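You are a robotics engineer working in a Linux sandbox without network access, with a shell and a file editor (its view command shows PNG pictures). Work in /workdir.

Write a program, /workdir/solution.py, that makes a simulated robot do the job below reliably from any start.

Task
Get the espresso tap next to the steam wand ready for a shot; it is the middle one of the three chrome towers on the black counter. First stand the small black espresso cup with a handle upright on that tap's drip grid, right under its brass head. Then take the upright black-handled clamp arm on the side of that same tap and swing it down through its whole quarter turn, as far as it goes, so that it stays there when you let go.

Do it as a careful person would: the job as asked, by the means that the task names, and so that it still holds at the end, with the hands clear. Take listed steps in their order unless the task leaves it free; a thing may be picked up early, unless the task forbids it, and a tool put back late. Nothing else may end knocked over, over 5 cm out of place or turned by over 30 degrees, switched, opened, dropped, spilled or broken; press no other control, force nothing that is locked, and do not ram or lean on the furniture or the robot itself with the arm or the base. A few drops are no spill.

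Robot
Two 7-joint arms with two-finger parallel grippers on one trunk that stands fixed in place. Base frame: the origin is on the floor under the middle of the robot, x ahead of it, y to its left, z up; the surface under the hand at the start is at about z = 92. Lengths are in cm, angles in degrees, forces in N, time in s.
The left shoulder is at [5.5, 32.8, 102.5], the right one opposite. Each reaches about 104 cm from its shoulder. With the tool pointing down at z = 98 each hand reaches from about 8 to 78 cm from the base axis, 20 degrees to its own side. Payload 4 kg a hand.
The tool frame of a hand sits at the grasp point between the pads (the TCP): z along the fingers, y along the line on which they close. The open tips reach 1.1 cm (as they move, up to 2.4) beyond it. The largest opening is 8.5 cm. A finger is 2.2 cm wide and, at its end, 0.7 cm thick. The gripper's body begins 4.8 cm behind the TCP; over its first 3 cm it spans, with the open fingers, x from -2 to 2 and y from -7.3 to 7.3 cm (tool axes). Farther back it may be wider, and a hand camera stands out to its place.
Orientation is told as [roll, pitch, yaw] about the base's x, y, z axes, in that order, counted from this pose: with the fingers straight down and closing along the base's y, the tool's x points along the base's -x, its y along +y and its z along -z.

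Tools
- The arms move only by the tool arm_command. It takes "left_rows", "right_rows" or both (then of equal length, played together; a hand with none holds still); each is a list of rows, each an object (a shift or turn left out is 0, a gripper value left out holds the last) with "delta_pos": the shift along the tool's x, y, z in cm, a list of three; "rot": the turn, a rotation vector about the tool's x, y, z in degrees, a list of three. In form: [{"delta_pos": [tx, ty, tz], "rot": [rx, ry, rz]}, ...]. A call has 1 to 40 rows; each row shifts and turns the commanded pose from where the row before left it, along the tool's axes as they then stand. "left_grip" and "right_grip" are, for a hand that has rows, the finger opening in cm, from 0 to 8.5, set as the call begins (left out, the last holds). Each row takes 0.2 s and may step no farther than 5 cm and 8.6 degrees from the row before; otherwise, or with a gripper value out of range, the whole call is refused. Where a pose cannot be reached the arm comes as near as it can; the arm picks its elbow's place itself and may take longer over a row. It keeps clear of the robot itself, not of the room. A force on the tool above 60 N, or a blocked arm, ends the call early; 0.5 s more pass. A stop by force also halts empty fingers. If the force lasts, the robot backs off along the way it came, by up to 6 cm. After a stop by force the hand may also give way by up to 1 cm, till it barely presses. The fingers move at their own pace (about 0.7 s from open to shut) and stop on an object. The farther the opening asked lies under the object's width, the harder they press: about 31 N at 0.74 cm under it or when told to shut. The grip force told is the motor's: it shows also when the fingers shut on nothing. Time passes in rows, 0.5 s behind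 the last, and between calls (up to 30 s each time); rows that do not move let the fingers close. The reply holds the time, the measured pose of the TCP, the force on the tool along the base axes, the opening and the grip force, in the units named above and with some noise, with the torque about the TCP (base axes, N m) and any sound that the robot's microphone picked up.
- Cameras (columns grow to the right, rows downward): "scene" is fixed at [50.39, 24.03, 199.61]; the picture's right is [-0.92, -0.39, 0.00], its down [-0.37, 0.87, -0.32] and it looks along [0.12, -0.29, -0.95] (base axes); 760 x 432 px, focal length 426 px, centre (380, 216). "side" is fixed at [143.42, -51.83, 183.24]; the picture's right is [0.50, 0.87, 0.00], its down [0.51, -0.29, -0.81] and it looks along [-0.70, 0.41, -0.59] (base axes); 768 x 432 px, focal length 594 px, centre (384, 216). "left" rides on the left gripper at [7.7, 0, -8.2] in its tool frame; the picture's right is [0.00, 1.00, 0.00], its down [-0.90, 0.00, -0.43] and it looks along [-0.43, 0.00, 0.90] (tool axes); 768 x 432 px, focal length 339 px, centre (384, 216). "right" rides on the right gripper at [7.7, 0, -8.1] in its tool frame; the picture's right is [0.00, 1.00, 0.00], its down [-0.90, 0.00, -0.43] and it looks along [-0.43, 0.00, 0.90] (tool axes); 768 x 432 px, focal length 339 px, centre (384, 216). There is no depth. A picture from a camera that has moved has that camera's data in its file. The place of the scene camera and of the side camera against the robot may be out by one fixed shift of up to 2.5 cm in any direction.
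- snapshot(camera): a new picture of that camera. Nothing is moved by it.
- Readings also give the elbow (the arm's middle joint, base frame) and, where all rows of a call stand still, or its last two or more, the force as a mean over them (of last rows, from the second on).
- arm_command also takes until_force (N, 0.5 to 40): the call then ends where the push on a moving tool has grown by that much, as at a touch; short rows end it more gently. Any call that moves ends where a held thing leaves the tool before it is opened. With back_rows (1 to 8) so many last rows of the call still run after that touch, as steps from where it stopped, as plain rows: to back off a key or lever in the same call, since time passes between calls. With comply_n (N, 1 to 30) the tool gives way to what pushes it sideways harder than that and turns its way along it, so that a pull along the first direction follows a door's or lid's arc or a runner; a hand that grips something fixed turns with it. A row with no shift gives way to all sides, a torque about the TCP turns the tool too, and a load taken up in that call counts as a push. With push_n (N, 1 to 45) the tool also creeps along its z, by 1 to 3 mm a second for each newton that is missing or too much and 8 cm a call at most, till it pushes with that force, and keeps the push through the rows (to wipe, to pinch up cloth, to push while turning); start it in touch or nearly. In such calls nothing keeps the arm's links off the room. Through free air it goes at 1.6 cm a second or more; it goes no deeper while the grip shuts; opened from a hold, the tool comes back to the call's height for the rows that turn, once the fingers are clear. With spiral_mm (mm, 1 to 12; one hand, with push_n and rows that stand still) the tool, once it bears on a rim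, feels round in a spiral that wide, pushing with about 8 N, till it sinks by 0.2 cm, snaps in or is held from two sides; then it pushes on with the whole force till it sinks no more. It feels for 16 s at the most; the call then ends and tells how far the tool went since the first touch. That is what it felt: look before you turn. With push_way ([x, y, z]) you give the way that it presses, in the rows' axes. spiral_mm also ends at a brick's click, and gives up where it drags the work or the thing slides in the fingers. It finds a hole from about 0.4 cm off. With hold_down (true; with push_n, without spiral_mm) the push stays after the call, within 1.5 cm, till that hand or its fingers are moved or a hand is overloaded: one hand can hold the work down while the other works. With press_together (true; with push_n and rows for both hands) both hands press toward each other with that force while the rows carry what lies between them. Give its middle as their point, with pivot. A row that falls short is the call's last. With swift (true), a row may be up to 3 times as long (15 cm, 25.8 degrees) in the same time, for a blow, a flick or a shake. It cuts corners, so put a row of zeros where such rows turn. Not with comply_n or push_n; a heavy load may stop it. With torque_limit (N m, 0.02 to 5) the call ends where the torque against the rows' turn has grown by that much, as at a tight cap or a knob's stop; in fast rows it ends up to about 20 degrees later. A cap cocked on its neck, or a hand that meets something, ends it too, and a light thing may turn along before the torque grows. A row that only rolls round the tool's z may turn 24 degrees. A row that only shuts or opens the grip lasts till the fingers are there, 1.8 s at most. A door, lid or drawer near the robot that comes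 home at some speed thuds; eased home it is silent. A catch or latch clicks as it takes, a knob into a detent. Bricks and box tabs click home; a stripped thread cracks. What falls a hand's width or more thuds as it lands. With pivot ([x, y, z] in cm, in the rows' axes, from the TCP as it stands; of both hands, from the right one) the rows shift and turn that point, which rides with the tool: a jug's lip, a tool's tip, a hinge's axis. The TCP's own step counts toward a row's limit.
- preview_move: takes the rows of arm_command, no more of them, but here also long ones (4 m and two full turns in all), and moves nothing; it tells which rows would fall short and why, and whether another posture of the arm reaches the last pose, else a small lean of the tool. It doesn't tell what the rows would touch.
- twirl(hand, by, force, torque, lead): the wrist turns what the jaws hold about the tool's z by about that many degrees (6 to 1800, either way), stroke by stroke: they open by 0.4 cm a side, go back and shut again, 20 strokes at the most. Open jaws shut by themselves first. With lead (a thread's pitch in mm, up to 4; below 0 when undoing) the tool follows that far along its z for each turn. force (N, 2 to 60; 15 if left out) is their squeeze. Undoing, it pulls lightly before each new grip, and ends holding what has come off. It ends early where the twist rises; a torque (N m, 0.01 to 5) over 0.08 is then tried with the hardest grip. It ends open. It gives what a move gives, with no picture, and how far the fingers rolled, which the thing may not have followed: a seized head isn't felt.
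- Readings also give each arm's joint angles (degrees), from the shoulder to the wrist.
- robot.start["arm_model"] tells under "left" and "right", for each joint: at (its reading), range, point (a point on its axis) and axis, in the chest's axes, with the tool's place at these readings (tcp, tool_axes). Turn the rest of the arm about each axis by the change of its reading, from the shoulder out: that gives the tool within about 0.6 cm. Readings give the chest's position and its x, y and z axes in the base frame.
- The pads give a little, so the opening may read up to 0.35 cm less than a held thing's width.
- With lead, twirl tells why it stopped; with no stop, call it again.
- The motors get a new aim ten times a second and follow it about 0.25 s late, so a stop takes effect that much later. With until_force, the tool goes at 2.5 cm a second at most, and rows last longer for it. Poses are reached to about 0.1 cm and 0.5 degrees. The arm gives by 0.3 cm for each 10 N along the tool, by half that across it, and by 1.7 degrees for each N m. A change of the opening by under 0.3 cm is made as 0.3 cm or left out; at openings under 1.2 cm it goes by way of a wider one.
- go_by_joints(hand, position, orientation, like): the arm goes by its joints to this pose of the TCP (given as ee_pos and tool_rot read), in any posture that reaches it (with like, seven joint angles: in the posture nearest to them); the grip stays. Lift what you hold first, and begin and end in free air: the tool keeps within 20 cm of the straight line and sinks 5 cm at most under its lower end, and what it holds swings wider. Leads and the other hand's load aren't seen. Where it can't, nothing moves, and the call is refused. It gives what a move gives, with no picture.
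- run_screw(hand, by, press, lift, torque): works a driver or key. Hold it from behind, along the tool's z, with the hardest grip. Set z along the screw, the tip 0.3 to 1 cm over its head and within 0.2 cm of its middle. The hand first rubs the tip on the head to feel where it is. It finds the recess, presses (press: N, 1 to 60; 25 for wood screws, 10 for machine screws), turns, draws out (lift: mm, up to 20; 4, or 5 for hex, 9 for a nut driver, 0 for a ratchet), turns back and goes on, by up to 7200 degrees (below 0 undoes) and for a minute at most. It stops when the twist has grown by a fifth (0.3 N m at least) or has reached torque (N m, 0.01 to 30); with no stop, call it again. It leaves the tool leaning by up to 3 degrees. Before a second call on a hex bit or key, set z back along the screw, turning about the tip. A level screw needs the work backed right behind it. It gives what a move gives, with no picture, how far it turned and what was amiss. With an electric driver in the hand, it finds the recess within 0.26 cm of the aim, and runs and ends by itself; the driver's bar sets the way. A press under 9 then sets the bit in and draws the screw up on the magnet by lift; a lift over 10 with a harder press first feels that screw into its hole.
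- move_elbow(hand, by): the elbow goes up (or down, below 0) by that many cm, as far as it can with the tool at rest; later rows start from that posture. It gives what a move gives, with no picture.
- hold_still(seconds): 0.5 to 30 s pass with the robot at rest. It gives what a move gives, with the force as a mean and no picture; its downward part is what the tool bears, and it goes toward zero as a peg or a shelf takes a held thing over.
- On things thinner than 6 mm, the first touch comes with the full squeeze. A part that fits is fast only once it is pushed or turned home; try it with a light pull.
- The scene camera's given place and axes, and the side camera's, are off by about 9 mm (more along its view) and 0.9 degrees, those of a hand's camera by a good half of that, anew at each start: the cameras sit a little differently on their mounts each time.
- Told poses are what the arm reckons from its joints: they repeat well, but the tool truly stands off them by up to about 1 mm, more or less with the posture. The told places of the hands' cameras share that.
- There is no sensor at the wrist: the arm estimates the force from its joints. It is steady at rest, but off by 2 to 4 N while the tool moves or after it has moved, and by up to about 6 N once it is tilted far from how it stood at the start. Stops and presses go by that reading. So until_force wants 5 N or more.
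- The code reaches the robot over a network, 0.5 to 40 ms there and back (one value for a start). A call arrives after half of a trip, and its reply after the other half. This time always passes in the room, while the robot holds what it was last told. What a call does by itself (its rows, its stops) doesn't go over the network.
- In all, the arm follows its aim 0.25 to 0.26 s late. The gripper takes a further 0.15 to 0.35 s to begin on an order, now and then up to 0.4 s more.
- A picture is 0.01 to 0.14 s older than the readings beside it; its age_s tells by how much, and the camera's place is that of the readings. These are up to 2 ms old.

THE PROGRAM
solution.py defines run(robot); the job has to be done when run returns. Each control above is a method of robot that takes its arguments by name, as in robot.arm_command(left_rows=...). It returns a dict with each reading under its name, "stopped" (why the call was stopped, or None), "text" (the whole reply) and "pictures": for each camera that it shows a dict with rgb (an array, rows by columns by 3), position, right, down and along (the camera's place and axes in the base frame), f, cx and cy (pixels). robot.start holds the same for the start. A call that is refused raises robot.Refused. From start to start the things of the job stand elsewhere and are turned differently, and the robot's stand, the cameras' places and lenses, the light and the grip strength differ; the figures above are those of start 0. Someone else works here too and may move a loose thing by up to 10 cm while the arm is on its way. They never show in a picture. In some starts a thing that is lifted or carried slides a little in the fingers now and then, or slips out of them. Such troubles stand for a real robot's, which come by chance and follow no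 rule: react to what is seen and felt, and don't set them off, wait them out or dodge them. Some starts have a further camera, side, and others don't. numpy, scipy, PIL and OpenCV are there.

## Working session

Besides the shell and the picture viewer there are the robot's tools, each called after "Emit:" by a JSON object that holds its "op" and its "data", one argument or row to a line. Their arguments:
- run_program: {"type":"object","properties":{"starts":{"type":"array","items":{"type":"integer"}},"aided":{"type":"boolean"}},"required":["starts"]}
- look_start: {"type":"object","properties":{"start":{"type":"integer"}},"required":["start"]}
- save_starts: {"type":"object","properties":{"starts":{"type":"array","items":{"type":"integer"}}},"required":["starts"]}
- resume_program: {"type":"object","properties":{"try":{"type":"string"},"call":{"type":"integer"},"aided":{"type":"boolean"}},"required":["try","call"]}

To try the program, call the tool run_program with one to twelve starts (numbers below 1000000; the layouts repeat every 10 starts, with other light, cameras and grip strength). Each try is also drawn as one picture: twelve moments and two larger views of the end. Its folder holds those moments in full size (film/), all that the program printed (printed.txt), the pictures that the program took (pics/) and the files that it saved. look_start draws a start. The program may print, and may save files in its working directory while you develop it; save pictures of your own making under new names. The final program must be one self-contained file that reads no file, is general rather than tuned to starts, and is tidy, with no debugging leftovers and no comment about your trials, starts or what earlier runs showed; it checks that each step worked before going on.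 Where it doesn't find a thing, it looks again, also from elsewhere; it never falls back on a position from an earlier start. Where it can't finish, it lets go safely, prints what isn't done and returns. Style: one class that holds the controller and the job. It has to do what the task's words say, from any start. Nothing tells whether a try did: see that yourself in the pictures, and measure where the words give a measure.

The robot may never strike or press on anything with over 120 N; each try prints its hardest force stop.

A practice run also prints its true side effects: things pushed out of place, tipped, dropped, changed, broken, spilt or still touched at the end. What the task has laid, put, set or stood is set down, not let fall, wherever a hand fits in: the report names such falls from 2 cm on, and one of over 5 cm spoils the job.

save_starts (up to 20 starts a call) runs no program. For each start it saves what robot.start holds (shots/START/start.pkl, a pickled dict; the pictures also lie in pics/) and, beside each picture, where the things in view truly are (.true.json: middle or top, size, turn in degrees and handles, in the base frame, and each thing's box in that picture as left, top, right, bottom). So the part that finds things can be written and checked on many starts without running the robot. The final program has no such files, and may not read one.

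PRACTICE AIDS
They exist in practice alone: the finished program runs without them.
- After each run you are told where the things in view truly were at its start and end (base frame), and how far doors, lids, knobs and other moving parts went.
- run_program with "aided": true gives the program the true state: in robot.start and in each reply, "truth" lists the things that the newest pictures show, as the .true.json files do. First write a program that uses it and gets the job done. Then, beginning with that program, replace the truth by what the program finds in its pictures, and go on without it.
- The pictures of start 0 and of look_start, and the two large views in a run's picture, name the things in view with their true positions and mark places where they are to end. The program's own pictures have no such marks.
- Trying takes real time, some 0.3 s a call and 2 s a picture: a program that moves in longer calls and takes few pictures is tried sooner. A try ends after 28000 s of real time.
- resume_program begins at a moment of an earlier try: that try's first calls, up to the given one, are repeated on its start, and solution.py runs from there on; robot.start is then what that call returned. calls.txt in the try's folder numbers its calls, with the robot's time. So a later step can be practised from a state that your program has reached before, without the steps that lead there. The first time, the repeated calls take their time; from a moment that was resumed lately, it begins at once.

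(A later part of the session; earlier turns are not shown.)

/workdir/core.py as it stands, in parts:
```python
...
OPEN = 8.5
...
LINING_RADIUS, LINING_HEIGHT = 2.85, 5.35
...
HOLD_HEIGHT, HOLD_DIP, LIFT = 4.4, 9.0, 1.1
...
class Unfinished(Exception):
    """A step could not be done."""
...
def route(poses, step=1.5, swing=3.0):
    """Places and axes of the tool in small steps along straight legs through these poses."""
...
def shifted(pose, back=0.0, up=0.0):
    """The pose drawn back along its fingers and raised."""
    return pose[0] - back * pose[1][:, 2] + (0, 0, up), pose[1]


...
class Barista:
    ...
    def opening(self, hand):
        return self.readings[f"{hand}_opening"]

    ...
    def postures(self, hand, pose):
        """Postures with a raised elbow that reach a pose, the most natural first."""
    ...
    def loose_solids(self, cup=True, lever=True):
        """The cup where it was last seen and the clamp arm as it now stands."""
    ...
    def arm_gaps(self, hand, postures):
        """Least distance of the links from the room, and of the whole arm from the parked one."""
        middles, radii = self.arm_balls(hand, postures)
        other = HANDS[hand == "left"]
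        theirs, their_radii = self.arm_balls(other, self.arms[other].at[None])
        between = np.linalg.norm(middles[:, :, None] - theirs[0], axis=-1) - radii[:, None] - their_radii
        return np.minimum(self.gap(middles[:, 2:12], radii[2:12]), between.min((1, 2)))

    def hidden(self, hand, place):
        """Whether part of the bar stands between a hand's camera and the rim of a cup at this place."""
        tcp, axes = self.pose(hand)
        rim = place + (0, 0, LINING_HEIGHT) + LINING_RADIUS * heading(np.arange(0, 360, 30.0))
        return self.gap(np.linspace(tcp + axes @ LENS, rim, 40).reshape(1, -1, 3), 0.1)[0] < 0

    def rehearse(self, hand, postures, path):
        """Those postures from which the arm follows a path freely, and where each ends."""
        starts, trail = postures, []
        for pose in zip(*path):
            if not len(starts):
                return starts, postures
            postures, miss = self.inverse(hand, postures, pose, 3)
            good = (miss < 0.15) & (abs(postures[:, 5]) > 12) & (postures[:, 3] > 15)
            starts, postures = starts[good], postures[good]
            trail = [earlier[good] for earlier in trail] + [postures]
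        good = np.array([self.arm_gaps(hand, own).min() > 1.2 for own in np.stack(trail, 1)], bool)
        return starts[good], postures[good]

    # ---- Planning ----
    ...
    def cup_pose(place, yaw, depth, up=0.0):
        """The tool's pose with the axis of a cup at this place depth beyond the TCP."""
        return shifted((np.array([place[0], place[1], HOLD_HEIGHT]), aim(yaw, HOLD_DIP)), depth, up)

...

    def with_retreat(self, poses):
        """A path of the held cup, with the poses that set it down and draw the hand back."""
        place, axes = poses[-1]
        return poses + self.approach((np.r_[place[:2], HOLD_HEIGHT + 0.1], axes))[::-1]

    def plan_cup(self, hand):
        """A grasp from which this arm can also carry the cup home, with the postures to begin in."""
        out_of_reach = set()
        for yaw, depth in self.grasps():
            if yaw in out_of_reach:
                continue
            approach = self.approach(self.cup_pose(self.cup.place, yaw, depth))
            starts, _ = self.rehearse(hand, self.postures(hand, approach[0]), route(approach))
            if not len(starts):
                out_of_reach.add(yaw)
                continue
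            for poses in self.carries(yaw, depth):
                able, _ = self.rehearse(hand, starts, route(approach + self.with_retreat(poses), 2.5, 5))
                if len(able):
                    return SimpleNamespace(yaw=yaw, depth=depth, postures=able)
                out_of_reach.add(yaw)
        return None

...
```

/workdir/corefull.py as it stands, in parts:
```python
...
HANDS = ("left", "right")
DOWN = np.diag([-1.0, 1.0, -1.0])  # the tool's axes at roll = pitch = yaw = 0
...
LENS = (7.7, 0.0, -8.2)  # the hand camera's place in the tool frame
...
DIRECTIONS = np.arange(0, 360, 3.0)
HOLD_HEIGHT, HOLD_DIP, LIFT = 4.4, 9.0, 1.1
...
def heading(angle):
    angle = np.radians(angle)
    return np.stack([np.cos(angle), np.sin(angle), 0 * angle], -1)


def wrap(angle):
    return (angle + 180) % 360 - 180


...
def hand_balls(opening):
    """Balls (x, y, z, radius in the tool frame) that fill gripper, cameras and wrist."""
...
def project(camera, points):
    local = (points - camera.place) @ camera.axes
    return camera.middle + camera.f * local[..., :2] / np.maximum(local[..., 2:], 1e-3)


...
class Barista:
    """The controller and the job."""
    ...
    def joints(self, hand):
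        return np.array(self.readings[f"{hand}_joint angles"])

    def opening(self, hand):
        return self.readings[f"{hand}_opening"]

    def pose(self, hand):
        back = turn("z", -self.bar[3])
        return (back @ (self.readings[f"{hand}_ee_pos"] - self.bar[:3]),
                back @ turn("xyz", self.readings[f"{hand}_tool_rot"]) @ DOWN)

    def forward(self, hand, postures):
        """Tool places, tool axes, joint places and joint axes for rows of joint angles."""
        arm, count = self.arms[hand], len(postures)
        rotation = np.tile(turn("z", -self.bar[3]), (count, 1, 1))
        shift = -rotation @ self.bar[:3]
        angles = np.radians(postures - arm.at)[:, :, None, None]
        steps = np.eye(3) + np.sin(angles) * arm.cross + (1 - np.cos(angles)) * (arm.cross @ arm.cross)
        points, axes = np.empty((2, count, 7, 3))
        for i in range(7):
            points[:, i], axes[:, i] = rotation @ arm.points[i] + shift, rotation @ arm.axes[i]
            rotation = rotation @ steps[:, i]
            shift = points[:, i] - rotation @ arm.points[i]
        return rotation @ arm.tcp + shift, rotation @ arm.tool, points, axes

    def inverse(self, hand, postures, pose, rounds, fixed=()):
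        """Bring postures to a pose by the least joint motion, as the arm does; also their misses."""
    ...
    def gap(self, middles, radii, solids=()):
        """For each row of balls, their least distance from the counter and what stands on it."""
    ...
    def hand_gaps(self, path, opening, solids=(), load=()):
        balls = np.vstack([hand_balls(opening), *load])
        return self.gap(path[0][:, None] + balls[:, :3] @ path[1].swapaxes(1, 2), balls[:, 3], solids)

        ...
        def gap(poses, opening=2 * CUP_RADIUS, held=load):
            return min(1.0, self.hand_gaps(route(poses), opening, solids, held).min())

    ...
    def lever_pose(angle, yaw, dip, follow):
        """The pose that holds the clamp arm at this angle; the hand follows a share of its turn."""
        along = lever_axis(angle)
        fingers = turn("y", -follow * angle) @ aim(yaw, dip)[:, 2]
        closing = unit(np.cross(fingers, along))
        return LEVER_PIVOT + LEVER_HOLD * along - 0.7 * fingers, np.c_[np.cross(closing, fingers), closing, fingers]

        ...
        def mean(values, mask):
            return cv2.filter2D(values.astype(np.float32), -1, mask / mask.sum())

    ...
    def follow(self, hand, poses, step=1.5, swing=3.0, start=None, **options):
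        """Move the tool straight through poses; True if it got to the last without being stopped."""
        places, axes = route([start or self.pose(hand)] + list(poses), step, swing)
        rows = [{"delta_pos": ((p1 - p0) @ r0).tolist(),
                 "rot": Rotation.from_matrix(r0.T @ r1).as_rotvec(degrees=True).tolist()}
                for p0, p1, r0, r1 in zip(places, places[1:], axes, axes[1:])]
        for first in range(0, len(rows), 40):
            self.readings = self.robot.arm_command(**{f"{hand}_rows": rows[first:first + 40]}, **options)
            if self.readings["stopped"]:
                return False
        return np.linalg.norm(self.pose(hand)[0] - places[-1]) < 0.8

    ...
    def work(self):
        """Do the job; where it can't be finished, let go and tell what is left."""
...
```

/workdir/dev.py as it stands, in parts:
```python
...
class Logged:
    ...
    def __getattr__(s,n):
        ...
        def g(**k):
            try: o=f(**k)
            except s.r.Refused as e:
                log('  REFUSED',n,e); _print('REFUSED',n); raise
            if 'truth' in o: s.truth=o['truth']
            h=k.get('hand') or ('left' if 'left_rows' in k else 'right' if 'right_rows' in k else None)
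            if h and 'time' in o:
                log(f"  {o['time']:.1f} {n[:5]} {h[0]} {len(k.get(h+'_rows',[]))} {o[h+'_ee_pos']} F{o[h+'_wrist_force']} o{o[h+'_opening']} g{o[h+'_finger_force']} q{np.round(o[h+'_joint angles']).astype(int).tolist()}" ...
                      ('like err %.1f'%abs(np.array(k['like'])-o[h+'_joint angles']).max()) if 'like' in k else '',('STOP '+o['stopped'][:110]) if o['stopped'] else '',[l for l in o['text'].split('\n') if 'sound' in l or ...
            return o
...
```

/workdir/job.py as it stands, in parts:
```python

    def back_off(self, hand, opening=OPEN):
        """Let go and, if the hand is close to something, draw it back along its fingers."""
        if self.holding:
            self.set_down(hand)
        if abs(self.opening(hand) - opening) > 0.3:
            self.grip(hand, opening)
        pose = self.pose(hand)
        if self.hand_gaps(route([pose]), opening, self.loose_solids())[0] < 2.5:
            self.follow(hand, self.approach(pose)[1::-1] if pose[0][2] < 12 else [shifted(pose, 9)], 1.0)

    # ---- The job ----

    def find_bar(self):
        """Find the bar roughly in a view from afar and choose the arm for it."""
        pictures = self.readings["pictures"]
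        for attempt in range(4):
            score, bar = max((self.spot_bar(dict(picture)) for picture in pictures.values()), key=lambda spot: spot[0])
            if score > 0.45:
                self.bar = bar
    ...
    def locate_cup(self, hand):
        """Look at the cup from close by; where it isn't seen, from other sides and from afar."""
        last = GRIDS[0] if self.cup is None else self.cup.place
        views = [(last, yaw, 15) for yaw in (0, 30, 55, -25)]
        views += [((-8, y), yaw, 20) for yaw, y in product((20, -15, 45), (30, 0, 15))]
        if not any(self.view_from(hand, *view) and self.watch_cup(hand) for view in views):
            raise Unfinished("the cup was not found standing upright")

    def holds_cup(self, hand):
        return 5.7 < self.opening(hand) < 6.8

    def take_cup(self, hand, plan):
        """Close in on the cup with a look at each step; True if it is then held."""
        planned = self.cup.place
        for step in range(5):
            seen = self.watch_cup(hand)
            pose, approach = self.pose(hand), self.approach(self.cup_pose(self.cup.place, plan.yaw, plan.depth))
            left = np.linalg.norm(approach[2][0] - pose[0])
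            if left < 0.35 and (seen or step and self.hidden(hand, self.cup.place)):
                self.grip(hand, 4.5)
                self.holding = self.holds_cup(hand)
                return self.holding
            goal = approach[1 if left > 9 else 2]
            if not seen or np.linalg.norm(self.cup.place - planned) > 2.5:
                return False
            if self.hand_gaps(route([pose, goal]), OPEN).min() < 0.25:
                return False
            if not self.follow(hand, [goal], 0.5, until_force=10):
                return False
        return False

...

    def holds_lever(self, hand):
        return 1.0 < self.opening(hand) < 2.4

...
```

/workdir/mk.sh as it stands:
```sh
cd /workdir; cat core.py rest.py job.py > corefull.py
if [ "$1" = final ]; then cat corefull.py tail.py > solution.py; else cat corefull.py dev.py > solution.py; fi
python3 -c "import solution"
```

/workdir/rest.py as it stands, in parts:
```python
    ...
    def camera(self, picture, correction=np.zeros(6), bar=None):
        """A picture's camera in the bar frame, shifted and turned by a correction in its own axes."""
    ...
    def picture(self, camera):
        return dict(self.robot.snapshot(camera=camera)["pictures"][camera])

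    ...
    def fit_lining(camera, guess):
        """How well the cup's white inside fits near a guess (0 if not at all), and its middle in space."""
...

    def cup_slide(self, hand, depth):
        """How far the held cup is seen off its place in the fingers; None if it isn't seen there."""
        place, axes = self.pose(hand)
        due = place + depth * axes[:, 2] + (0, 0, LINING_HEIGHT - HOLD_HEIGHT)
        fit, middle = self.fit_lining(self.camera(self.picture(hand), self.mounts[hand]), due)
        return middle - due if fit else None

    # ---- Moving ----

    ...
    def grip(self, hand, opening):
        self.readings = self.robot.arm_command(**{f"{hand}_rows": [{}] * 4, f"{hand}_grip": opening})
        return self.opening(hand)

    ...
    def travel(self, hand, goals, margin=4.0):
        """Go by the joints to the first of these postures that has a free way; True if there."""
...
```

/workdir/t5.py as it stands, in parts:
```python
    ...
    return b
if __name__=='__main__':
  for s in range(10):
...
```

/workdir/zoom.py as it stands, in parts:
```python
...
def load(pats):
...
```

```bash
cd /workdir; cat > sim.py <<'EOF'
"""Kinematic harness: no pictures, true cup, random moves and slides."""
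from corefull import *
import pickle,time,sys,copy
np.set_printoptions(precision=1,suppress=True,linewidth=170)
L=[(73,-8.5,73.1,28.4,-107),(73,21.5,72.9,58.7,-142),(78,-23.5,77.7,10.8,27),(78,6.5,74.2,43.8,74),(68,-23.5,63.9,11.8,173),(68,46.5,71.1,79.2,4),(73,31.5,67.9,60.4,115),(73,31.5,75.1,63.8,97),(78,26.5,73.5,59.5,-8),(73,-38.5,73,-3.6,48)]
class Refused(Exception): pass
class Fake:
    Refused=Refused
    def __init__(s,lay,rng,slide):
        s.start=pickle.load(open(f'shots/{lay}/start.pkl','rb')); s.r=dict(s.start); s.rng=rng; s.slide_p=slide
        s.k=Barista(SimpleNamespace(start=s.start)); x,y,cx,cy,h=L[lay%10]; s.k.bar=np.array([x,y,92.3,0.])
        s.cup=np.array([cx-x,cy-y,0])-1.3*heading(h); s.h=h; s.held=None; s.off=np.zeros(3); s.notes=[]; s.calls=0; s.mingap=9; s.slides=0; s.hops=0
    def put(s,hand,q):
        p,a=[v[0] for v in s.k.forward(hand,q[None])[:2]]
        s.r=dict(s.r); s.r[hand+'_joint angles']=q.tolist(); s.r[hand+'_ee_pos']=(p+s.k.bar[:3]).tolist()
        s.r[hand+'_tool_rot']=Rotation.from_matrix(a@DOWN).as_euler('xyz',degrees=True).tolist(); s.r['stopped']=None; s.k.readings=s.r
        g=s.k.hand_gaps((p[None],a[None]),s.r[hand+'_opening'])[0]; s.mingap=min(s.mingap,g)
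        if s.held is not None:
            s.cup=p+a@s.held[0]; s.h=s.held[1]+np.degrees(np.arctan2(a[1,2],a[0,2]))
        else:
            b=hand_balls(s.r[hand+'_opening']); w=p+b[:,:3]@a.T-s.cup
            d=np.hypot((np.hypot(w[:,0],w[:,1])-3.1).clip(0),(w[:,2]-5.55).clip(0))-b[:,3]
            if d.min()<-0.15 and s.r[hand+'_opening']>8 and 'touch' not in s.notes: s.notes.append('touch')
        return p,a
    def arm_command(s,**k):
        s.calls+=1; hand='left' if 'left_rows' in k else 'right'; s.k.readings=s.r
        p,a=s.k.pose(hand); q=s.k.joints(hand)
        if hand+'_grip' in k:
            o=k[hand+'_grip']; loc=(s.cup+(0,0,4.4)-p)@a; s.r=dict(s.r)
            if o<6 and abs(loc[1])<1.2 and -2<loc[2]<1.9 and abs(loc[0])<2:
                s.r[hand+'_opening']=6.2; s.held=[(s.cup-p)@a*(1,0,1),s.h-np.degrees(np.arctan2(a[1,2],a[0,2]))]
            else:
                s.r[hand+'_opening']=max(o,1.7); 
                if s.held is not None: s.held=None; s.cup=s.cup*(1,1,0)
        for row in k[hand+'_rows']:
            p=p+a@np.array(row.get('delta_pos',(0,0,0))); a=a@Rotation.from_rotvec(row.get('rot',(0,0,0)),degrees=True).as_matrix()
            qq,m=s.k.inverse(hand,q[None],(p,a),5); q=qq[0]
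            if m[0]>0.4 and 'short' not in s.notes: s.notes.append('short')
            s.put(hand,q)
        if s.held is not None and s.cup[2]>0.5 and s.slides<3 and s.rng.random()<s.slide_p:
            s.held[0]=s.held[0]+np.array([-1.1,0,s.rng.uniform(-.5,1)]); s.slides+=1; s.put(hand,q)
        return s.r
    def go_by_joints(s,hand,like,**k):
        s.calls+=1; s.hops+=1
        for q in np.linspace(s.r[hand+'_joint angles'],like,8): s.put(hand,q)
        return s.r
    def hold_still(s,**k): return s.r
class Sim(Barista):
    moved=False; move_to=None; verbose=False
    def find_bar(s): s.bar=s.robot.k.bar.copy(); s.hand=HANDS[int(s.bar[1]<14)]
    def look(s,hand): s.views.append(SimpleNamespace(hand=hand))
    def visible(s,hand):
        p,a=s.pose(hand); ax=a@np.array([[0,1,0],[-.9,0,-.43],[-.43,0,.9]]).T
        cam=SimpleNamespace(place=p+a@LENS,axes=ax,f=339,middle=np.array([384,216]))
        rim=s.robot.cup+(0,0,5.35)+2.85*heading(np.arange(0,360,15.)); px=project(cam,rim)
        ok=((px>0)&(px<(768,432))).all(1)
        ok&=s.gap(np.linspace(cam.place,rim,60).swapaxes(0,1),0.01)>0
        return ok.mean()>0.72
    def watch_cup(s,hand):
        s.look(hand)
        if not s.visible(hand): return False
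        s.cup=SimpleNamespace(place=s.robot.cup*(1,1,0)+s.robot.rng.normal(0,.05,3)*(1,1,0),votes=-abs(wrap(DIRECTIONS-s.robot.h))/30); return True
    def take_cup(s,hand,plan):
        if s.move_to is not None and not s.moved: s.moved=True; s.robot.cup=s.move_to
        return super().take_cup(hand,plan)
    def cup_slide(s,hand,depth):
        p,a=s.pose(hand)
        return s.robot.cup+(0,0,HOLD_HEIGHT)-(p+depth*a[:,2]) if s.visible(hand) else None
    def pull_lever(s,hand,hold):
        s.follow(hand,[s.lever_pose(a,*hold) for a in np.linspace(s.lever_angle,85,10)]); s.lever_angle=85; return True
def trace(name):
    f=getattr(Sim,name)
    def g(s,*a,**k):
        t=time.process_time();o=f(s,*a,**k); dt=time.process_time()-t
        if s.verbose: print('  ',name,o if not isinstance(o,SimpleNamespace) else {k:v for k,v in vars(o).items() if k!='postures'},'cpu %.1f'%dt,s.robot.cup,s.pose(s.hand)[0])
        if name=='travel' and not o: s.robot.notes.append('notravel')
        return o
    setattr(Sim,name,g)
for n in 'view_from travel plan_cup take_cup carry_cup locate_cup plan_lever back_off watch_cup'.split(): trace(n)
def one(seed,slide=0.05,move=True,verbose=False):
    import io,contextlib
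    rng=np.random.default_rng(seed); r=Fake(seed%10,rng,slide); b=Sim(r); b.verbose=verbose; c0=r.cup.copy()
    while move:
        m=r.cup+heading(rng.uniform(0,360))*rng.uniform(3,10)
        if b.gap(np.array([[m+(0,0,3.3),m+(0,0,3.3)+3.9*heading(r.h)]]),np.array([3.3,1.6]))[0]>0.2: b.move_to=m; break
    t=time.time(); out=io.StringIO()
    if verbose: b.work()
    else:
        with contextlib.redirect_stdout(out): b.work()
    ok=out.getvalue().startswith('Done')
    return ok,f"{seed} {b.hand[0]} to {None if b.move_to is None else b.move_to[:2]} h{L[seed%10][4]} end {r.cup[:2]} slides {r.slides} calls {r.calls} hops {r.hops} gap {r.mingap:.2f} {r.notes} cpu {time.time()-t:.0f} {'' if ok else out.getvalue()[-60:].strip()}",r
def job(seed):
    ok,line,r=one(seed,*ARGS); return ok,line,bool(r.notes) or r.mingap<0.2
if __name__=='__main__':
    if sys.argv[1]=='v': print(one(int(sys.argv[2]),float(sys.argv[3]),int(sys.argv[4]),True)[1])
    else:
        from multiprocessing import Pool
        ARGS=(float(sys.argv[3]),int(sys.argv[4]))
        res=Pool(2).map(job,range(int(sys.argv[1]),int(sys.argv[2])),1)
        for ok,line,odd in res:
            if not ok or odd or len(res)<=10: print(line)
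        print(sum(r[0] for r in res),'of',len(res))
EOF
export OMP_NUM_THREADS=1 OPENBLAS_NUM_THREADS=1; time python3 sim.py 0 10 0 0; time python3 sim.py 10 50 0.08 0
```

```text
0 r to None h-107 end [-0. -0.] slides 0 calls 59 hops 14 gap 0.26 ['notravel', 'notravel', 'notravel', 'notravel', 'notravel', 'notravel', 'notravel', 'notravel', 'notravel', 'notravel', 'notravel', 'notravel', 'notravel', 'notravel', 'notravel', 'notravel', 'notravel', 'notravel', 'notravel', 'notravel', 'notravel', 'notravel', 'notravel', 'notravel', 'notravel', 'notravel', 'notravel', 'notravel', 'notravel', 'notravel', 'notravel', 'notravel', 'notravel', 'notravel', 'notravel', 'notravel'] cpu 2 
1 l to None h-142 end [-0.  0.] slides 0 calls 66 hops 26 gap 0.26 [] cpu 4 
2 r to None h27 end [-0. -0.] slides 0 calls 56 hops 13 gap 0.26 [] cpu 1 
3 r to None h74 end [ 0. -0.] slides 0 calls 60 hops 16 gap 0.26 ['notravel', 'notravel', 'notravel', 'notravel', 'notravel', 'notravel', 'notravel', 'notravel', 'notravel', 'notravel', 'notravel', 'notravel', 'notravel', 'notravel', 'notravel', 'notravel', 'notravel', 'notravel', 'notravel', 'notravel', 'notravel', 'notravel', 'notravel', 'notravel', 'notravel', 'notravel', 'notravel', 'notravel', 'notravel', 'notravel', 'notravel', 'notravel', 'notravel', 'notravel', 'notravel', 'notravel', 'notravel', 'notravel', 'notravel', 'notravel', 'notravel', 'notravel', 'notravel', 'notravel', 'notravel', 'notravel', 'notravel', 'notravel', 'notravel', 'notravel', 'notravel', 'notravel', 'notravel', 'notravel', 'notravel', 'notravel', 'notravel', 'notravel', 'notravel', 'notravel'] cpu 2 
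4 r to None h173 end [-0.  0.] slides 0 calls 55 hops 16 gap 0.26 [] cpu 2 
5 l to None h4 end [-0. -0.] slides 0 calls 54 hops 13 gap 0.26 [] cpu 2 
6 l to None h115 end [-0.  0.] slides 0 calls 65 hops 26 gap 0.26 [] cpu 3 
7 l to None h97 end [-0.  0.] slides 0 calls 69 hops 24 gap 0.26 [] cpu 3 
8 l to None h-8 end [-0.  0.] slides 0 calls 62 hops 20 gap 0.26 [] cpu 2 
9 r to None h48 end [-0. -0.] slides 0 calls 71 hops 24 gap 0.26 [] cpu 2 
10 of 10
10 r to None h-107 end [-0. -0.] slides 0 calls 59 hops 14 gap 0.26 ['notravel', 'notravel', 'notravel', 'notravel', 'notravel', 'notravel', 'notravel', 'notravel', 'notravel', 'notravel', 'notravel', 'notravel', 'notravel', 'notravel', 'notravel', 'notravel', 'notravel', 'notravel', 'notravel', 'notravel', 'notravel', 'notravel', 'notravel', 'notravel', 'notravel', 'notravel', 'notravel', 'notravel', 'notravel', 'notravel', 'notravel', 'notravel', 'notravel', 'notravel', 'notravel', 'notravel'] cpu 2 
13 r to None h74 end [-0.  0.] slides 3 calls 78 hops 16 gap 0.26 ['notravel', 'notravel', 'notravel', 'notravel', 'notravel', 'notravel', 'notravel', 'notravel', 'notravel', 'notravel', 'notravel', 'notravel', 'notravel', 'notravel', 'notravel', 'notravel', 'notravel', 'notravel', 'notravel', 'notravel', 'notravel', 'notravel', 'notravel', 'notravel', 'notravel', 'notravel', 'notravel', 'notravel', 'notravel', 'notravel', 'notravel', 'notravel', 'notravel', 'notravel', 'notravel', 'notravel', 'notravel', 'notravel', 'notravel', 'notravel', 'notravel', 'notravel', 'notravel', 'notravel', 'notravel', 'notravel', 'notravel', 'notravel', 'notravel', 'notravel', 'notravel', 'notravel', 'notravel', 'notravel', 'notravel', 'notravel', 'notravel', 'notravel', 'notravel', 'notravel'] cpu 3 
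20 r to None h-107 end [-0.2 -0.2] slides 2 calls 65 hops 13 gap 0.26 ['notravel', 'notravel', 'notravel', 'notravel', 'notravel', 'notravel', 'notravel', 'notravel', 'notravel', 'notravel', 'notravel', 'notravel', 'notravel', 'notravel', 'notravel', 'notravel', 'notravel', 'notravel', 'notravel', 'notravel', 'notravel', 'notravel', 'notravel', 'notravel', 'notravel', 'notravel', 'notravel', 'notravel', 'notravel', 'notravel', 'notravel', 'notravel', 'notravel', 'notravel', 'notravel', 'notravel'] cpu 3 
23 r to None h74 end [-0. -0.] slides 1 calls 65 hops 16 gap 0.26 ['notravel', 'notravel', 'notravel', 'notravel', 'notravel', 'notravel', 'notravel', 'notravel', 'notravel', 'notravel', 'notravel', 'notravel', 'notravel', 'notravel', 'notravel', 'notravel', 'notravel', 'notravel', 'notravel', 'notravel', 'notravel', 'notravel', 'notravel', 'notravel', 'notravel', 'notravel', 'notravel', 'notravel', 'notravel', 'notravel', 'notravel', 'notravel', 'notravel', 'notravel', 'notravel', 'notravel', 'notravel', 'notravel', 'notravel', 'notravel', 'notravel', 'notravel', 'notravel', 'notravel', 'notravel', 'notravel', 'notravel', 'notravel', 'notravel', 'notravel', 'notravel', 'notravel', 'notravel', 'notravel', 'notravel', 'notravel', 'notravel', 'notravel', 'notravel', 'notravel'] cpu 3 
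30 r to None h-107 end [-0. -0.] slides 0 calls 59 hops 14 gap 0.26 ['notravel', 'notravel', 'notravel', 'notravel', 'notravel', 'notravel', 'notravel', 'notravel', 'notravel', 'notravel', 'notravel', 'notravel', 'notravel', 'notravel', 'notravel', 'notravel', 'notravel', 'notravel', 'notravel', 'notravel', 'notravel', 'notravel', 'notravel', 'notravel', 'notravel', 'notravel', 'notravel', 'notravel', 'notravel', 'notravel', 'notravel', 'notravel', 'notravel', 'notravel', 'notravel', 'notravel'] cpu 2 
33 r to None h74 end [-0.  0.] slides 2 calls 71 hops 16 gap 0.26 ['notravel', 'notravel', 'notravel', 'notravel', 'notravel', 'notravel', 'notravel', 'notravel', 'notravel', 'notravel', 'notravel', 'notravel', 'notravel', 'notravel', 'notravel', 'notravel', 'notravel', 'notravel', 'notravel', 'notravel', 'notravel', 'notravel', 'notravel', 'notravel', 'notravel', 'notravel', 'notravel', 'notravel', 'notravel', 'notravel', 'notravel', 'notravel', 'notravel', 'notravel', 'notravel', 'notravel', 'notravel', 'notravel', 'notravel', 'notravel', 'notravel', 'notravel', 'notravel', 'notravel', 'notravel', 'notravel', 'notravel', 'notravel', 'notravel', 'notravel', 'notravel', 'notravel', 'notravel', 'notravel', 'notravel', 'notravel', 'notravel', 'notravel', 'notravel', 'notravel'] cpu 3 
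36 l to None h115 end [-12.9  31.5] slides 1 calls 47 hops 19 gap -2.59 ['notravel', 'notravel', 'notravel', 'notravel', 'notravel', 'notravel', 'notravel'] cpu 66 down, because the cup could not be brought under the head.
40 r to None h-107 end [-0. -0.] slides 0 calls 59 hops 14 gap 0.26 ['notravel', 'notravel', 'notravel', 'notravel', 'notravel', 'notravel', 'notravel', 'notravel', 'notravel', 'notravel', 'notravel', 'notravel', 'notravel', 'notravel', 'notravel', 'notravel', 'notravel', 'notravel', 'notravel', 'notravel', 'notravel', 'notravel', 'notravel', 'notravel', 'notravel', 'notravel', 'notravel', 'notravel', 'notravel', 'notravel', 'notravel', 'notravel', 'notravel', 'notravel', 'notravel', 'notravel'] cpu 2 
43 r to None h74 end [-0.  0.] slides 3 calls 73 hops 17 gap 0.26 ['notravel', 'notravel', 'notravel', 'notravel', 'notravel', 'notravel', 'notravel', 'notravel', 'notravel', 'notravel', 'notravel', 'notravel', 'notravel', 'notravel', 'notravel', 'notravel', 'notravel', 'notravel', 'notravel', 'notravel', 'notravel', 'notravel', 'notravel', 'notravel', 'notravel', 'notravel', 'notravel', 'notravel', 'notravel', 'notravel', 'notravel', 'notravel', 'notravel', 'notravel', 'notravel', 'notravel', 'notravel', 'notravel', 'notravel', 'notravel', 'notravel', 'notravel', 'notravel', 'notravel', 'notravel', 'notravel', 'notravel', 'notravel', 'notravel', 'notravel', 'notravel', 'notravel', 'notravel', 'notravel', 'notravel', 'notravel', 'notravel', 'notravel', 'notravel', 'notravel'] cpu 4 
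46 l to None h115 end [-15.3  30.4] slides 2 calls 50 hops 19 gap -0.34 ['notravel', 'notravel', 'notravel', 'notravel', 'notravel', 'notravel', 'notravel'] cpu 70 down, because the cup could not be brought under the head.
38 of 40
real	0m13.460s
user	0m23.716s
sys	0m0.497s

real	2m14.567s
user	4m2.785s
sys	0m1.911s
```

```bash
cd /workdir; export OMP_NUM_THREADS=1 OPENBLAS_NUM_THREADS=1; sed -i "s/if name=='travel' and not o: s.robot.notes.append('notravel')/if name=='travel' and not o and len(a[1]) and 'notravel' not in s.robot.notes: s.robot.notes.append('notravel')/" sim.py; python3 sim.py v 36 0.08 0 | head -40
```

```text
   view_from False cpu 0.0 [-4.6 27.7  0. ] [-54.8  33.4  20.6]
   travel True cpu 0.2 [-4.6 27.7  0. ] [-27.1  24.7  14. ]
   view_from True cpu 0.2 [-4.6 27.7  0. ] [-27.1  24.7  14. ]
   watch_cup True cpu 0.0 [-4.6 27.7  0. ] [-27.1  24.7  14. ]
   travel True cpu 0.6 [-4.6 27.7  0. ] [-23.2  -3.2  10. ]
   view_from True cpu 0.6 [-4.6 27.7  0. ] [-23.2  -3.2  10. ]
   watch_cup True cpu 0.0 [-4.6 27.7  0. ] [-23.2  -3.2  10. ]
   travel True cpu 0.3 [-4.6 27.7  0. ] [-19.6  27.8  10. ]
   view_from True cpu 0.3 [-4.6 27.7  0. ] [-19.6  27.8  10. ]
   watch_cup True cpu 0.0 [-4.6 27.7  0. ] [-19.6  27.8  10. ]
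   locate_cup None cpu 0.3 [-4.6 27.7  0. ] [-19.6  27.8  10. ]
   plan_cup {'yaw': -35, 'depth': 0.6} cpu 0.4 [-4.6 27.7  0. ] [-19.6  27.8  10. ]
   travel True cpu 0.0 [-4.6 27.7  0. ] [-14.7  34.9   9.9]
   watch_cup True cpu 0.0 [-4.6 27.7  0. ] [-14.7  34.9   9.9]
   watch_cup True cpu 0.0 [-4.6 27.7  0. ] [-10.3  31.8   6. ]
   watch_cup True cpu 0.0 [-4.6 27.7  0. ] [-5.1 28.   4.5]
   take_cup True cpu 0.1 [-4.6 27.7  0. ] [-5.1 28.   4.5]
   carry_cup False cpu 0.3 [-12.9  31.5  -0. ] [-13.4  31.8   5.6]
   watch_cup True cpu 0.0 [-12.9  31.5  -0. ] [-13.4  31.8   3.8]
   watch_cup True cpu 0.0 [-12.9  31.5  -0. ] [-13.5  31.8   4.5]
   take_cup True cpu 0.0 [-12.9  31.4  -0. ] [-13.5  31.8   4.5]
   carry_cup False cpu 0.7 [-12.9  31.4  -0. ] [-13.5  31.8   4.5]
   watch_cup True cpu 0.0 [-12.9  31.4  -0. ] [-13.5  31.8   3.8]
   watch_cup True cpu 0.0 [-12.9  31.4  -0. ] [-13.4  31.8   4.5]
   take_cup True cpu 0.0 [-12.9  31.5  -0. ] [-13.4  31.8   4.5]
   carry_cup False cpu 0.7 [-12.9  31.5  -0. ] [-13.4  31.8   4.5]
   watch_cup True cpu 0.0 [-12.9  31.5  -0. ] [-13.4  31.8   3.8]
   watch_cup True cpu 0.0 [-12.9  31.5  -0. ] [-13.4  31.9   4.5]
   take_cup True cpu 0.0 [-12.9  31.5   0. ] [-13.4  31.9   4.5]
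   carry_cup False cpu 0.7 [-12.9  31.5   0. ] [-13.4  31.9   4.5]
   watch_cup True cpu 0.0 [-12.9  31.5  -0. ] [-13.4  31.9   3.8]
   watch_cup True cpu 0.0 [-12.9  31.5  -0. ] [-13.5  31.9   4.5]
   take_cup True cpu 0.0 [-12.9  31.5   0. ] [-13.5  31.9   4.5]
   carry_cup False cpu 0.7 [-12.9  31.5   0. ] [-13.5  31.9   4.5]
   back_off None cpu 0.0 [-12.9  31.5  -0. ] [-23.2  38.7   9.2]
   watch_cup True cpu 0.0 [-12.9  31.5  -0. ] [-23.2  38.7   9.2]
   plan_cup {'yaw': 70, 'depth': 0.6} cpu 0.4 [-12.9  31.5  -0. ] [-23.2  38.7   9.2]
   travel False cpu 8.4 [-12.9  31.5  -0. ] [-23.2  38.7   9.2]
   watch_cup True cpu 0.0 [-12.9  31.5  -0. ] [-23.2  38.7   9.2]
   plan_cup {'yaw': 70, 'depth': 0.6} cpu 0.4 [-12.9  31.5  -0. ] [-23.2  38.7   9.2]
```

```bash
cd /workdir; cat > ed.py <<'EOF'
def sub(f, old, new):
    s=open(f).read(); assert s.count(old)==1,(f,old[:60],s.count(old)); open(f,'w').write(s.replace(old,new))
def cut(f, a, b, new):
    s=open(f).read(); i=s.index(a); j=s.index(b,i) if b else len(s); open(f,'w').write(s[:i]+new+s[j:])
EOF
python3 - <<'EOF'
from ed import *
cut('core.py','    def with_retreat(self','    def plan_cup','')
sub('core.py','''                able, _ = self.rehearse(hand, starts, route(approach + self.with_retreat(poses), 2.5, 5))
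                if len(able):
                    return SimpleNamespace(yaw=yaw, depth=depth, postures=able)
''','''                retreat = self.approach(shifted(poses[-1], up=-LIFT))[::-1]
                able = self.rehearse(hand, starts, route(approach + poses + retreat, 2.5, 5))
                if len(able):
                    return SimpleNamespace(yaw=yaw, depth=depth, carry=poses, postures=able)
''')
sub('core.py','starts, _ = self.rehearse','starts = self.rehearse')
sub('core.py','able, _ = self.rehearse','able = self.rehearse')
sub('core.py','from which the arm follows a path freely, and where each ends.','from which the arm follows a path freely.')
sub('core.py','''                return starts, postures
''','''                return starts
''')
sub('core.py','''        good = np.array([self.arm_gaps(hand, own).min() > 1.2 for own in np.stack(trail, 1)], bool)
        return starts[good], postures[good]
''','''        return starts[np.array([self.arm_gaps(hand, own).min() > 1.2 for own in np.stack(trail, 1)], bool)]
''')
cut('job.py','    def back_off(self','    # ---- The job','''    def back_off(self, hand, opening=OPEN):
        """Let go and, if the hand is close to something, draw it back by the freest way."""
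        if self.holding:
            self.set_down(hand)
        if abs(self.opening(hand) - opening) > 0.3:
            self.grip(hand, opening)
        pose = self.pose(hand)

        def freedom(way):
            path = route([pose] + way)
            reached = len(self.rehearse(hand, self.joints(hand)[None], path))
            return min(0.4, self.hand_gaps(path, opening)[2:].min()) + reached

        if self.hand_gaps(route([pose]), opening, self.loose_solids())[0] < 2.5:
            ways = [self.approach(pose)[1::-1], [shifted(pose, 9)], [shifted(pose, 3, 7)], [shifted(pose, 6)]]
            self.follow(hand, max(ways, key=freedom), 1.0)

''')
cut('job.py','    def take_cup(self','    def holds_lever','''    def take_cup(self, hand, yaw, depth, leeway):
        """Close in on the cup with a look at each step, unless it has moved; True if it is then held."""
        expected = self.cup.place
        for step in range(5):
            seen = self.watch_cup(hand)
            pose, approach = self.pose(hand), self.approach(self.cup_pose(self.cup.place, yaw, depth))
            left = np.linalg.norm(approach[2][0] - pose[0])
            if left < 0.35 and (seen or step and self.hidden(hand, self.cup.place)):
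                self.grip(hand, 4.5)
                self.holding = self.holds_cup(hand)
                return self.holding and self.follow(hand, [shifted(self.pose(hand), up=0.6 * LIFT)], 0.3)
            goal = approach[1 if left > 9 else 2]
            if not seen or np.linalg.norm(self.cup.place - expected) > leeway:
                return False
            if self.hand_gaps(route([pose, goal]), OPEN).min() < 0.25:
                return False
            if not self.follow(hand, [goal], 0.5, until_force=10):
                return False
        return False

    def set_down(self, hand):
        """Lower the held cup till it stands, and let go."""
        place, axes = self.pose(hand)
        if self.opening(hand) > 4.8:
            self.follow(hand, [(np.r_[place[:2], HOLD_HEIGHT - 0.6], axes)], 0.12, until_force=5)
        self.grip(hand, OPEN)
        self.holding = False
        self.cup = SimpleNamespace(place=(place + 0.6 * axes[:, 2]) * (1, 1, 0), votes=0 * DIRECTIONS)

    def carry_cup(self, hand, plan):
        """Carry the cup home in short legs with a look after each; where it slides, take it anew."""
        offset = np.zeros(3)
        for place, axes in list(zip(*route(plan.carry, 2.8, 12)))[1:]:
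            if not self.follow(hand, [(place, axes)], 0.5, until_force=10):
                return
            slide = self.cup_slide(hand, plan.depth, offset)
            if self.holds_cup(hand) and slide is not None and np.linalg.norm(slide) < 0.7:
                offset = slide * (1, 1, 0)
            else:
                offset = np.zeros(3)
                self.set_down(hand)
                if not self.take_cup(hand, np.degrees(np.arctan2(axes[1, 2], axes[0, 2])), plan.depth, 2.5):
                    return
        centred = place - offset, axes
        if self.hand_gaps(route([(place, axes), centred]), self.opening(hand)).min() > 0.4:
            self.follow(hand, [centred], 0.3, until_force=10)

    def cup_is_home(self):
        return np.linalg.norm(self.cup.place) < 0.8

    def stand_cup(self):
        """Bring the cup under the head, planning anew whenever it is not where it should be."""
        hand = self.hand
        self.locate_cup(hand)
        for _ in range(8):
            if self.cup_is_home():
                return
            plan = self.plan_cup(hand)
            if plan is None:
                raise Unfinished("the cup stands where the hand cannot take it")
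            if self.travel(hand, plan.postures) and self.take_cup(hand, plan.yaw, plan.depth, 1.0):
                self.carry_cup(hand, plan)
            self.back_off(hand)
            if not self.watch_cup(hand):
                self.locate_cup(hand)
        if not self.cup_is_home():
            raise Unfinished("the cup could not be brought under the head")

''')
cut('rest.py','    def cup_slide(self','    # ---- Moving','''    def cup_slide(self, hand, depth, last):
        """How far the held cup is off its place in the fingers: as last if hidden, None if not there."""
        place, axes = self.pose(hand)
        foot = place + depth * axes[:, 2] - (0, 0, HOLD_HEIGHT)
        due = foot + (0, 0, LINING_HEIGHT)
        fit, middle = self.fit_lining(self.camera(self.picture(hand), self.mounts[hand]), due)
        if fit:
            return middle - due
        return last if self.hidden(hand, foot) else None

''')
sub('sim.py','''    def take_cup(s,hand,plan):''','''    def take_cup(s,hand,*a):''')
sub('sim.py','''super().take_cup(hand,plan)''','''super().take_cup(hand,*a)''')
sub('sim.py','''    def cup_slide(s,hand,depth):''','''    def cup_slide(s,hand,depth,last):''')
sub('sim.py','''if s.visible(hand) else None''','''if s.visible(hand) else last if s.hidden(hand,p+depth*a[:,2]-(0,0,HOLD_HEIGHT)) else None''')
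sub('sim.py',"if k!='postures'","if k not in ('postures','carry')")
sub('dev.py',"if k!='postures'","if k not in ('postures','carry')")
EOF
sh mk.sh; export OMP_NUM_THREADS=1 OPENBLAS_NUM_THREADS=1;  time python3 sim.py 10 70 0.08 0; time python3 sim.py 100 200 0.03 1
```

```text
60 of 60
100 r to [ 4.1 32. ] h-107 end [ 4.1 32. ] slides 0 calls 9 hops 8 gap 0.94 [] cpu 1 down, because the cup stands where the hand cannot take it.
101 l to [ 6.1 36.1] h-142 end [ 6.1 36.1] slides 0 calls 21 hops 21 gap 2.80 [] cpu 3 down, because the cup stands where the hand cannot take it.
103 r to [-0.4 44.3] h74 end [-0.4 44.3] slides 0 calls 12 hops 12 gap 2.46 [] cpu 2 down, because the cup stands where the hand cannot take it.
110 r to [ 6.4 35.4] h-107 end [ 6.4 35.4] slides 0 calls 10 hops 9 gap 0.92 [] cpu 1 down, because the cup stands where the hand cannot take it.
111 l to [ 3.3 41.4] h-142 end [ 3.3 41.4] slides 0 calls 21 hops 21 gap 2.80 [] cpu 3 down, because the cup stands where the hand cannot take it.
112 r to [ 5.2 39.7] h27 end [ 5.2 39.7] slides 0 calls 8 hops 8 gap 5.54 [] cpu 1 down, because the cup stands where the hand cannot take it.
113 r to [-0.5 37.8] h74 end [-0.5 37.8] slides 0 calls 12 hops 12 gap 2.38 [] cpu 1 down, because the cup stands where the hand cannot take it.
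119 r to [ 6.9 31.7] h48 end [ 6.9 31.7] slides 0 calls 22 hops 22 gap 2.86 [] cpu 2 down, because the cup stands where the hand cannot take it.
127 l to [ 6.4 32.7] h97 end [ 6.4 32.7] slides 0 calls 21 hops 21 gap 2.73 [] cpu 2 down, because the cup stands where the hand cannot take it.
132 r to [ 3.9 40.5] h27 end [ 3.9 40.5] slides 0 calls 8 hops 8 gap 5.60 [] cpu 1 down, because the cup stands where the hand cannot take it.
133 r to [ 2.3 35. ] h74 end [ 2.3 35. ] slides 0 calls 12 hops 12 gap 2.43 [] cpu 2 down, because the cup stands where the hand cannot take it.
150 r to [10.  38.4] h-107 end [10.  38.4] slides 0 calls 15 hops 14 gap 0.94 [] cpu 1 down, because the cup stands where the hand cannot take it.
153 r to [ 2.1 33.4] h74 end [ 2.1 33.4] slides 0 calls 12 hops 12 gap 2.45 [] cpu 2 down, because the cup stands where the hand cannot take it.
167 l to [ 7.9 36. ] h97 end [ 7.9 36. ] slides 0 calls 25 hops 25 gap 2.73 [] cpu 2 down, because the cup stands where the hand cannot take it.
171 l to [ 7.6 43. ] h-142 end [ 7.6 43. ] slides 0 calls 23 hops 23 gap 2.80 [] cpu 3 down, because the cup stands where the hand cannot take it.
172 r to [ 3.1 42. ] h27 end [ 3.1 42. ] slides 0 calls 8 hops 8 gap 5.52 [] cpu 2 down, because the cup stands where the hand cannot take it.
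173 r to [ 1.8 38.8] h74 end [ 1.8 38.8] slides 0 calls 12 hops 12 gap 2.43 [] cpu 2 down, because the cup stands where the hand cannot take it.
174 r to [ 4.9 30.9] h173 end [ 4.9 30.9] slides 0 calls 9 hops 9 gap 6.33 [] cpu 1 down, because the cup stands where the hand cannot take it.
183 r to [ 4.7 33.3] h74 end [ 4.7 33.3] slides 0 calls 12 hops 12 gap 2.47 [] cpu 1 down, because the cup stands where the hand cannot take it.
191 l to [ 5.6 41.4] h-142 end [ 5.6 41.4] slides 0 calls 21 hops 21 gap 2.80 [] cpu 3 down, because the cup stands where the hand cannot take it.
195 l to [ 5.3 33.4] h4 end [ 5.3 33.4] slides 0 calls 7 hops 7 gap 3.47 [] cpu 2 down, because the cup stands where the hand cannot take it.
199 r to [-4.2 27.5] h48 end [-0.  0.] slides 3 calls 97 hops 32 gap 0.26 ['short', 'touch'] cpu 3 
79 of 100
real	1m21.781s
user	2m36.979s
sys	0m2.166s

real	2m27.768s
user	4m46.478s
sys	0m3.137s
```

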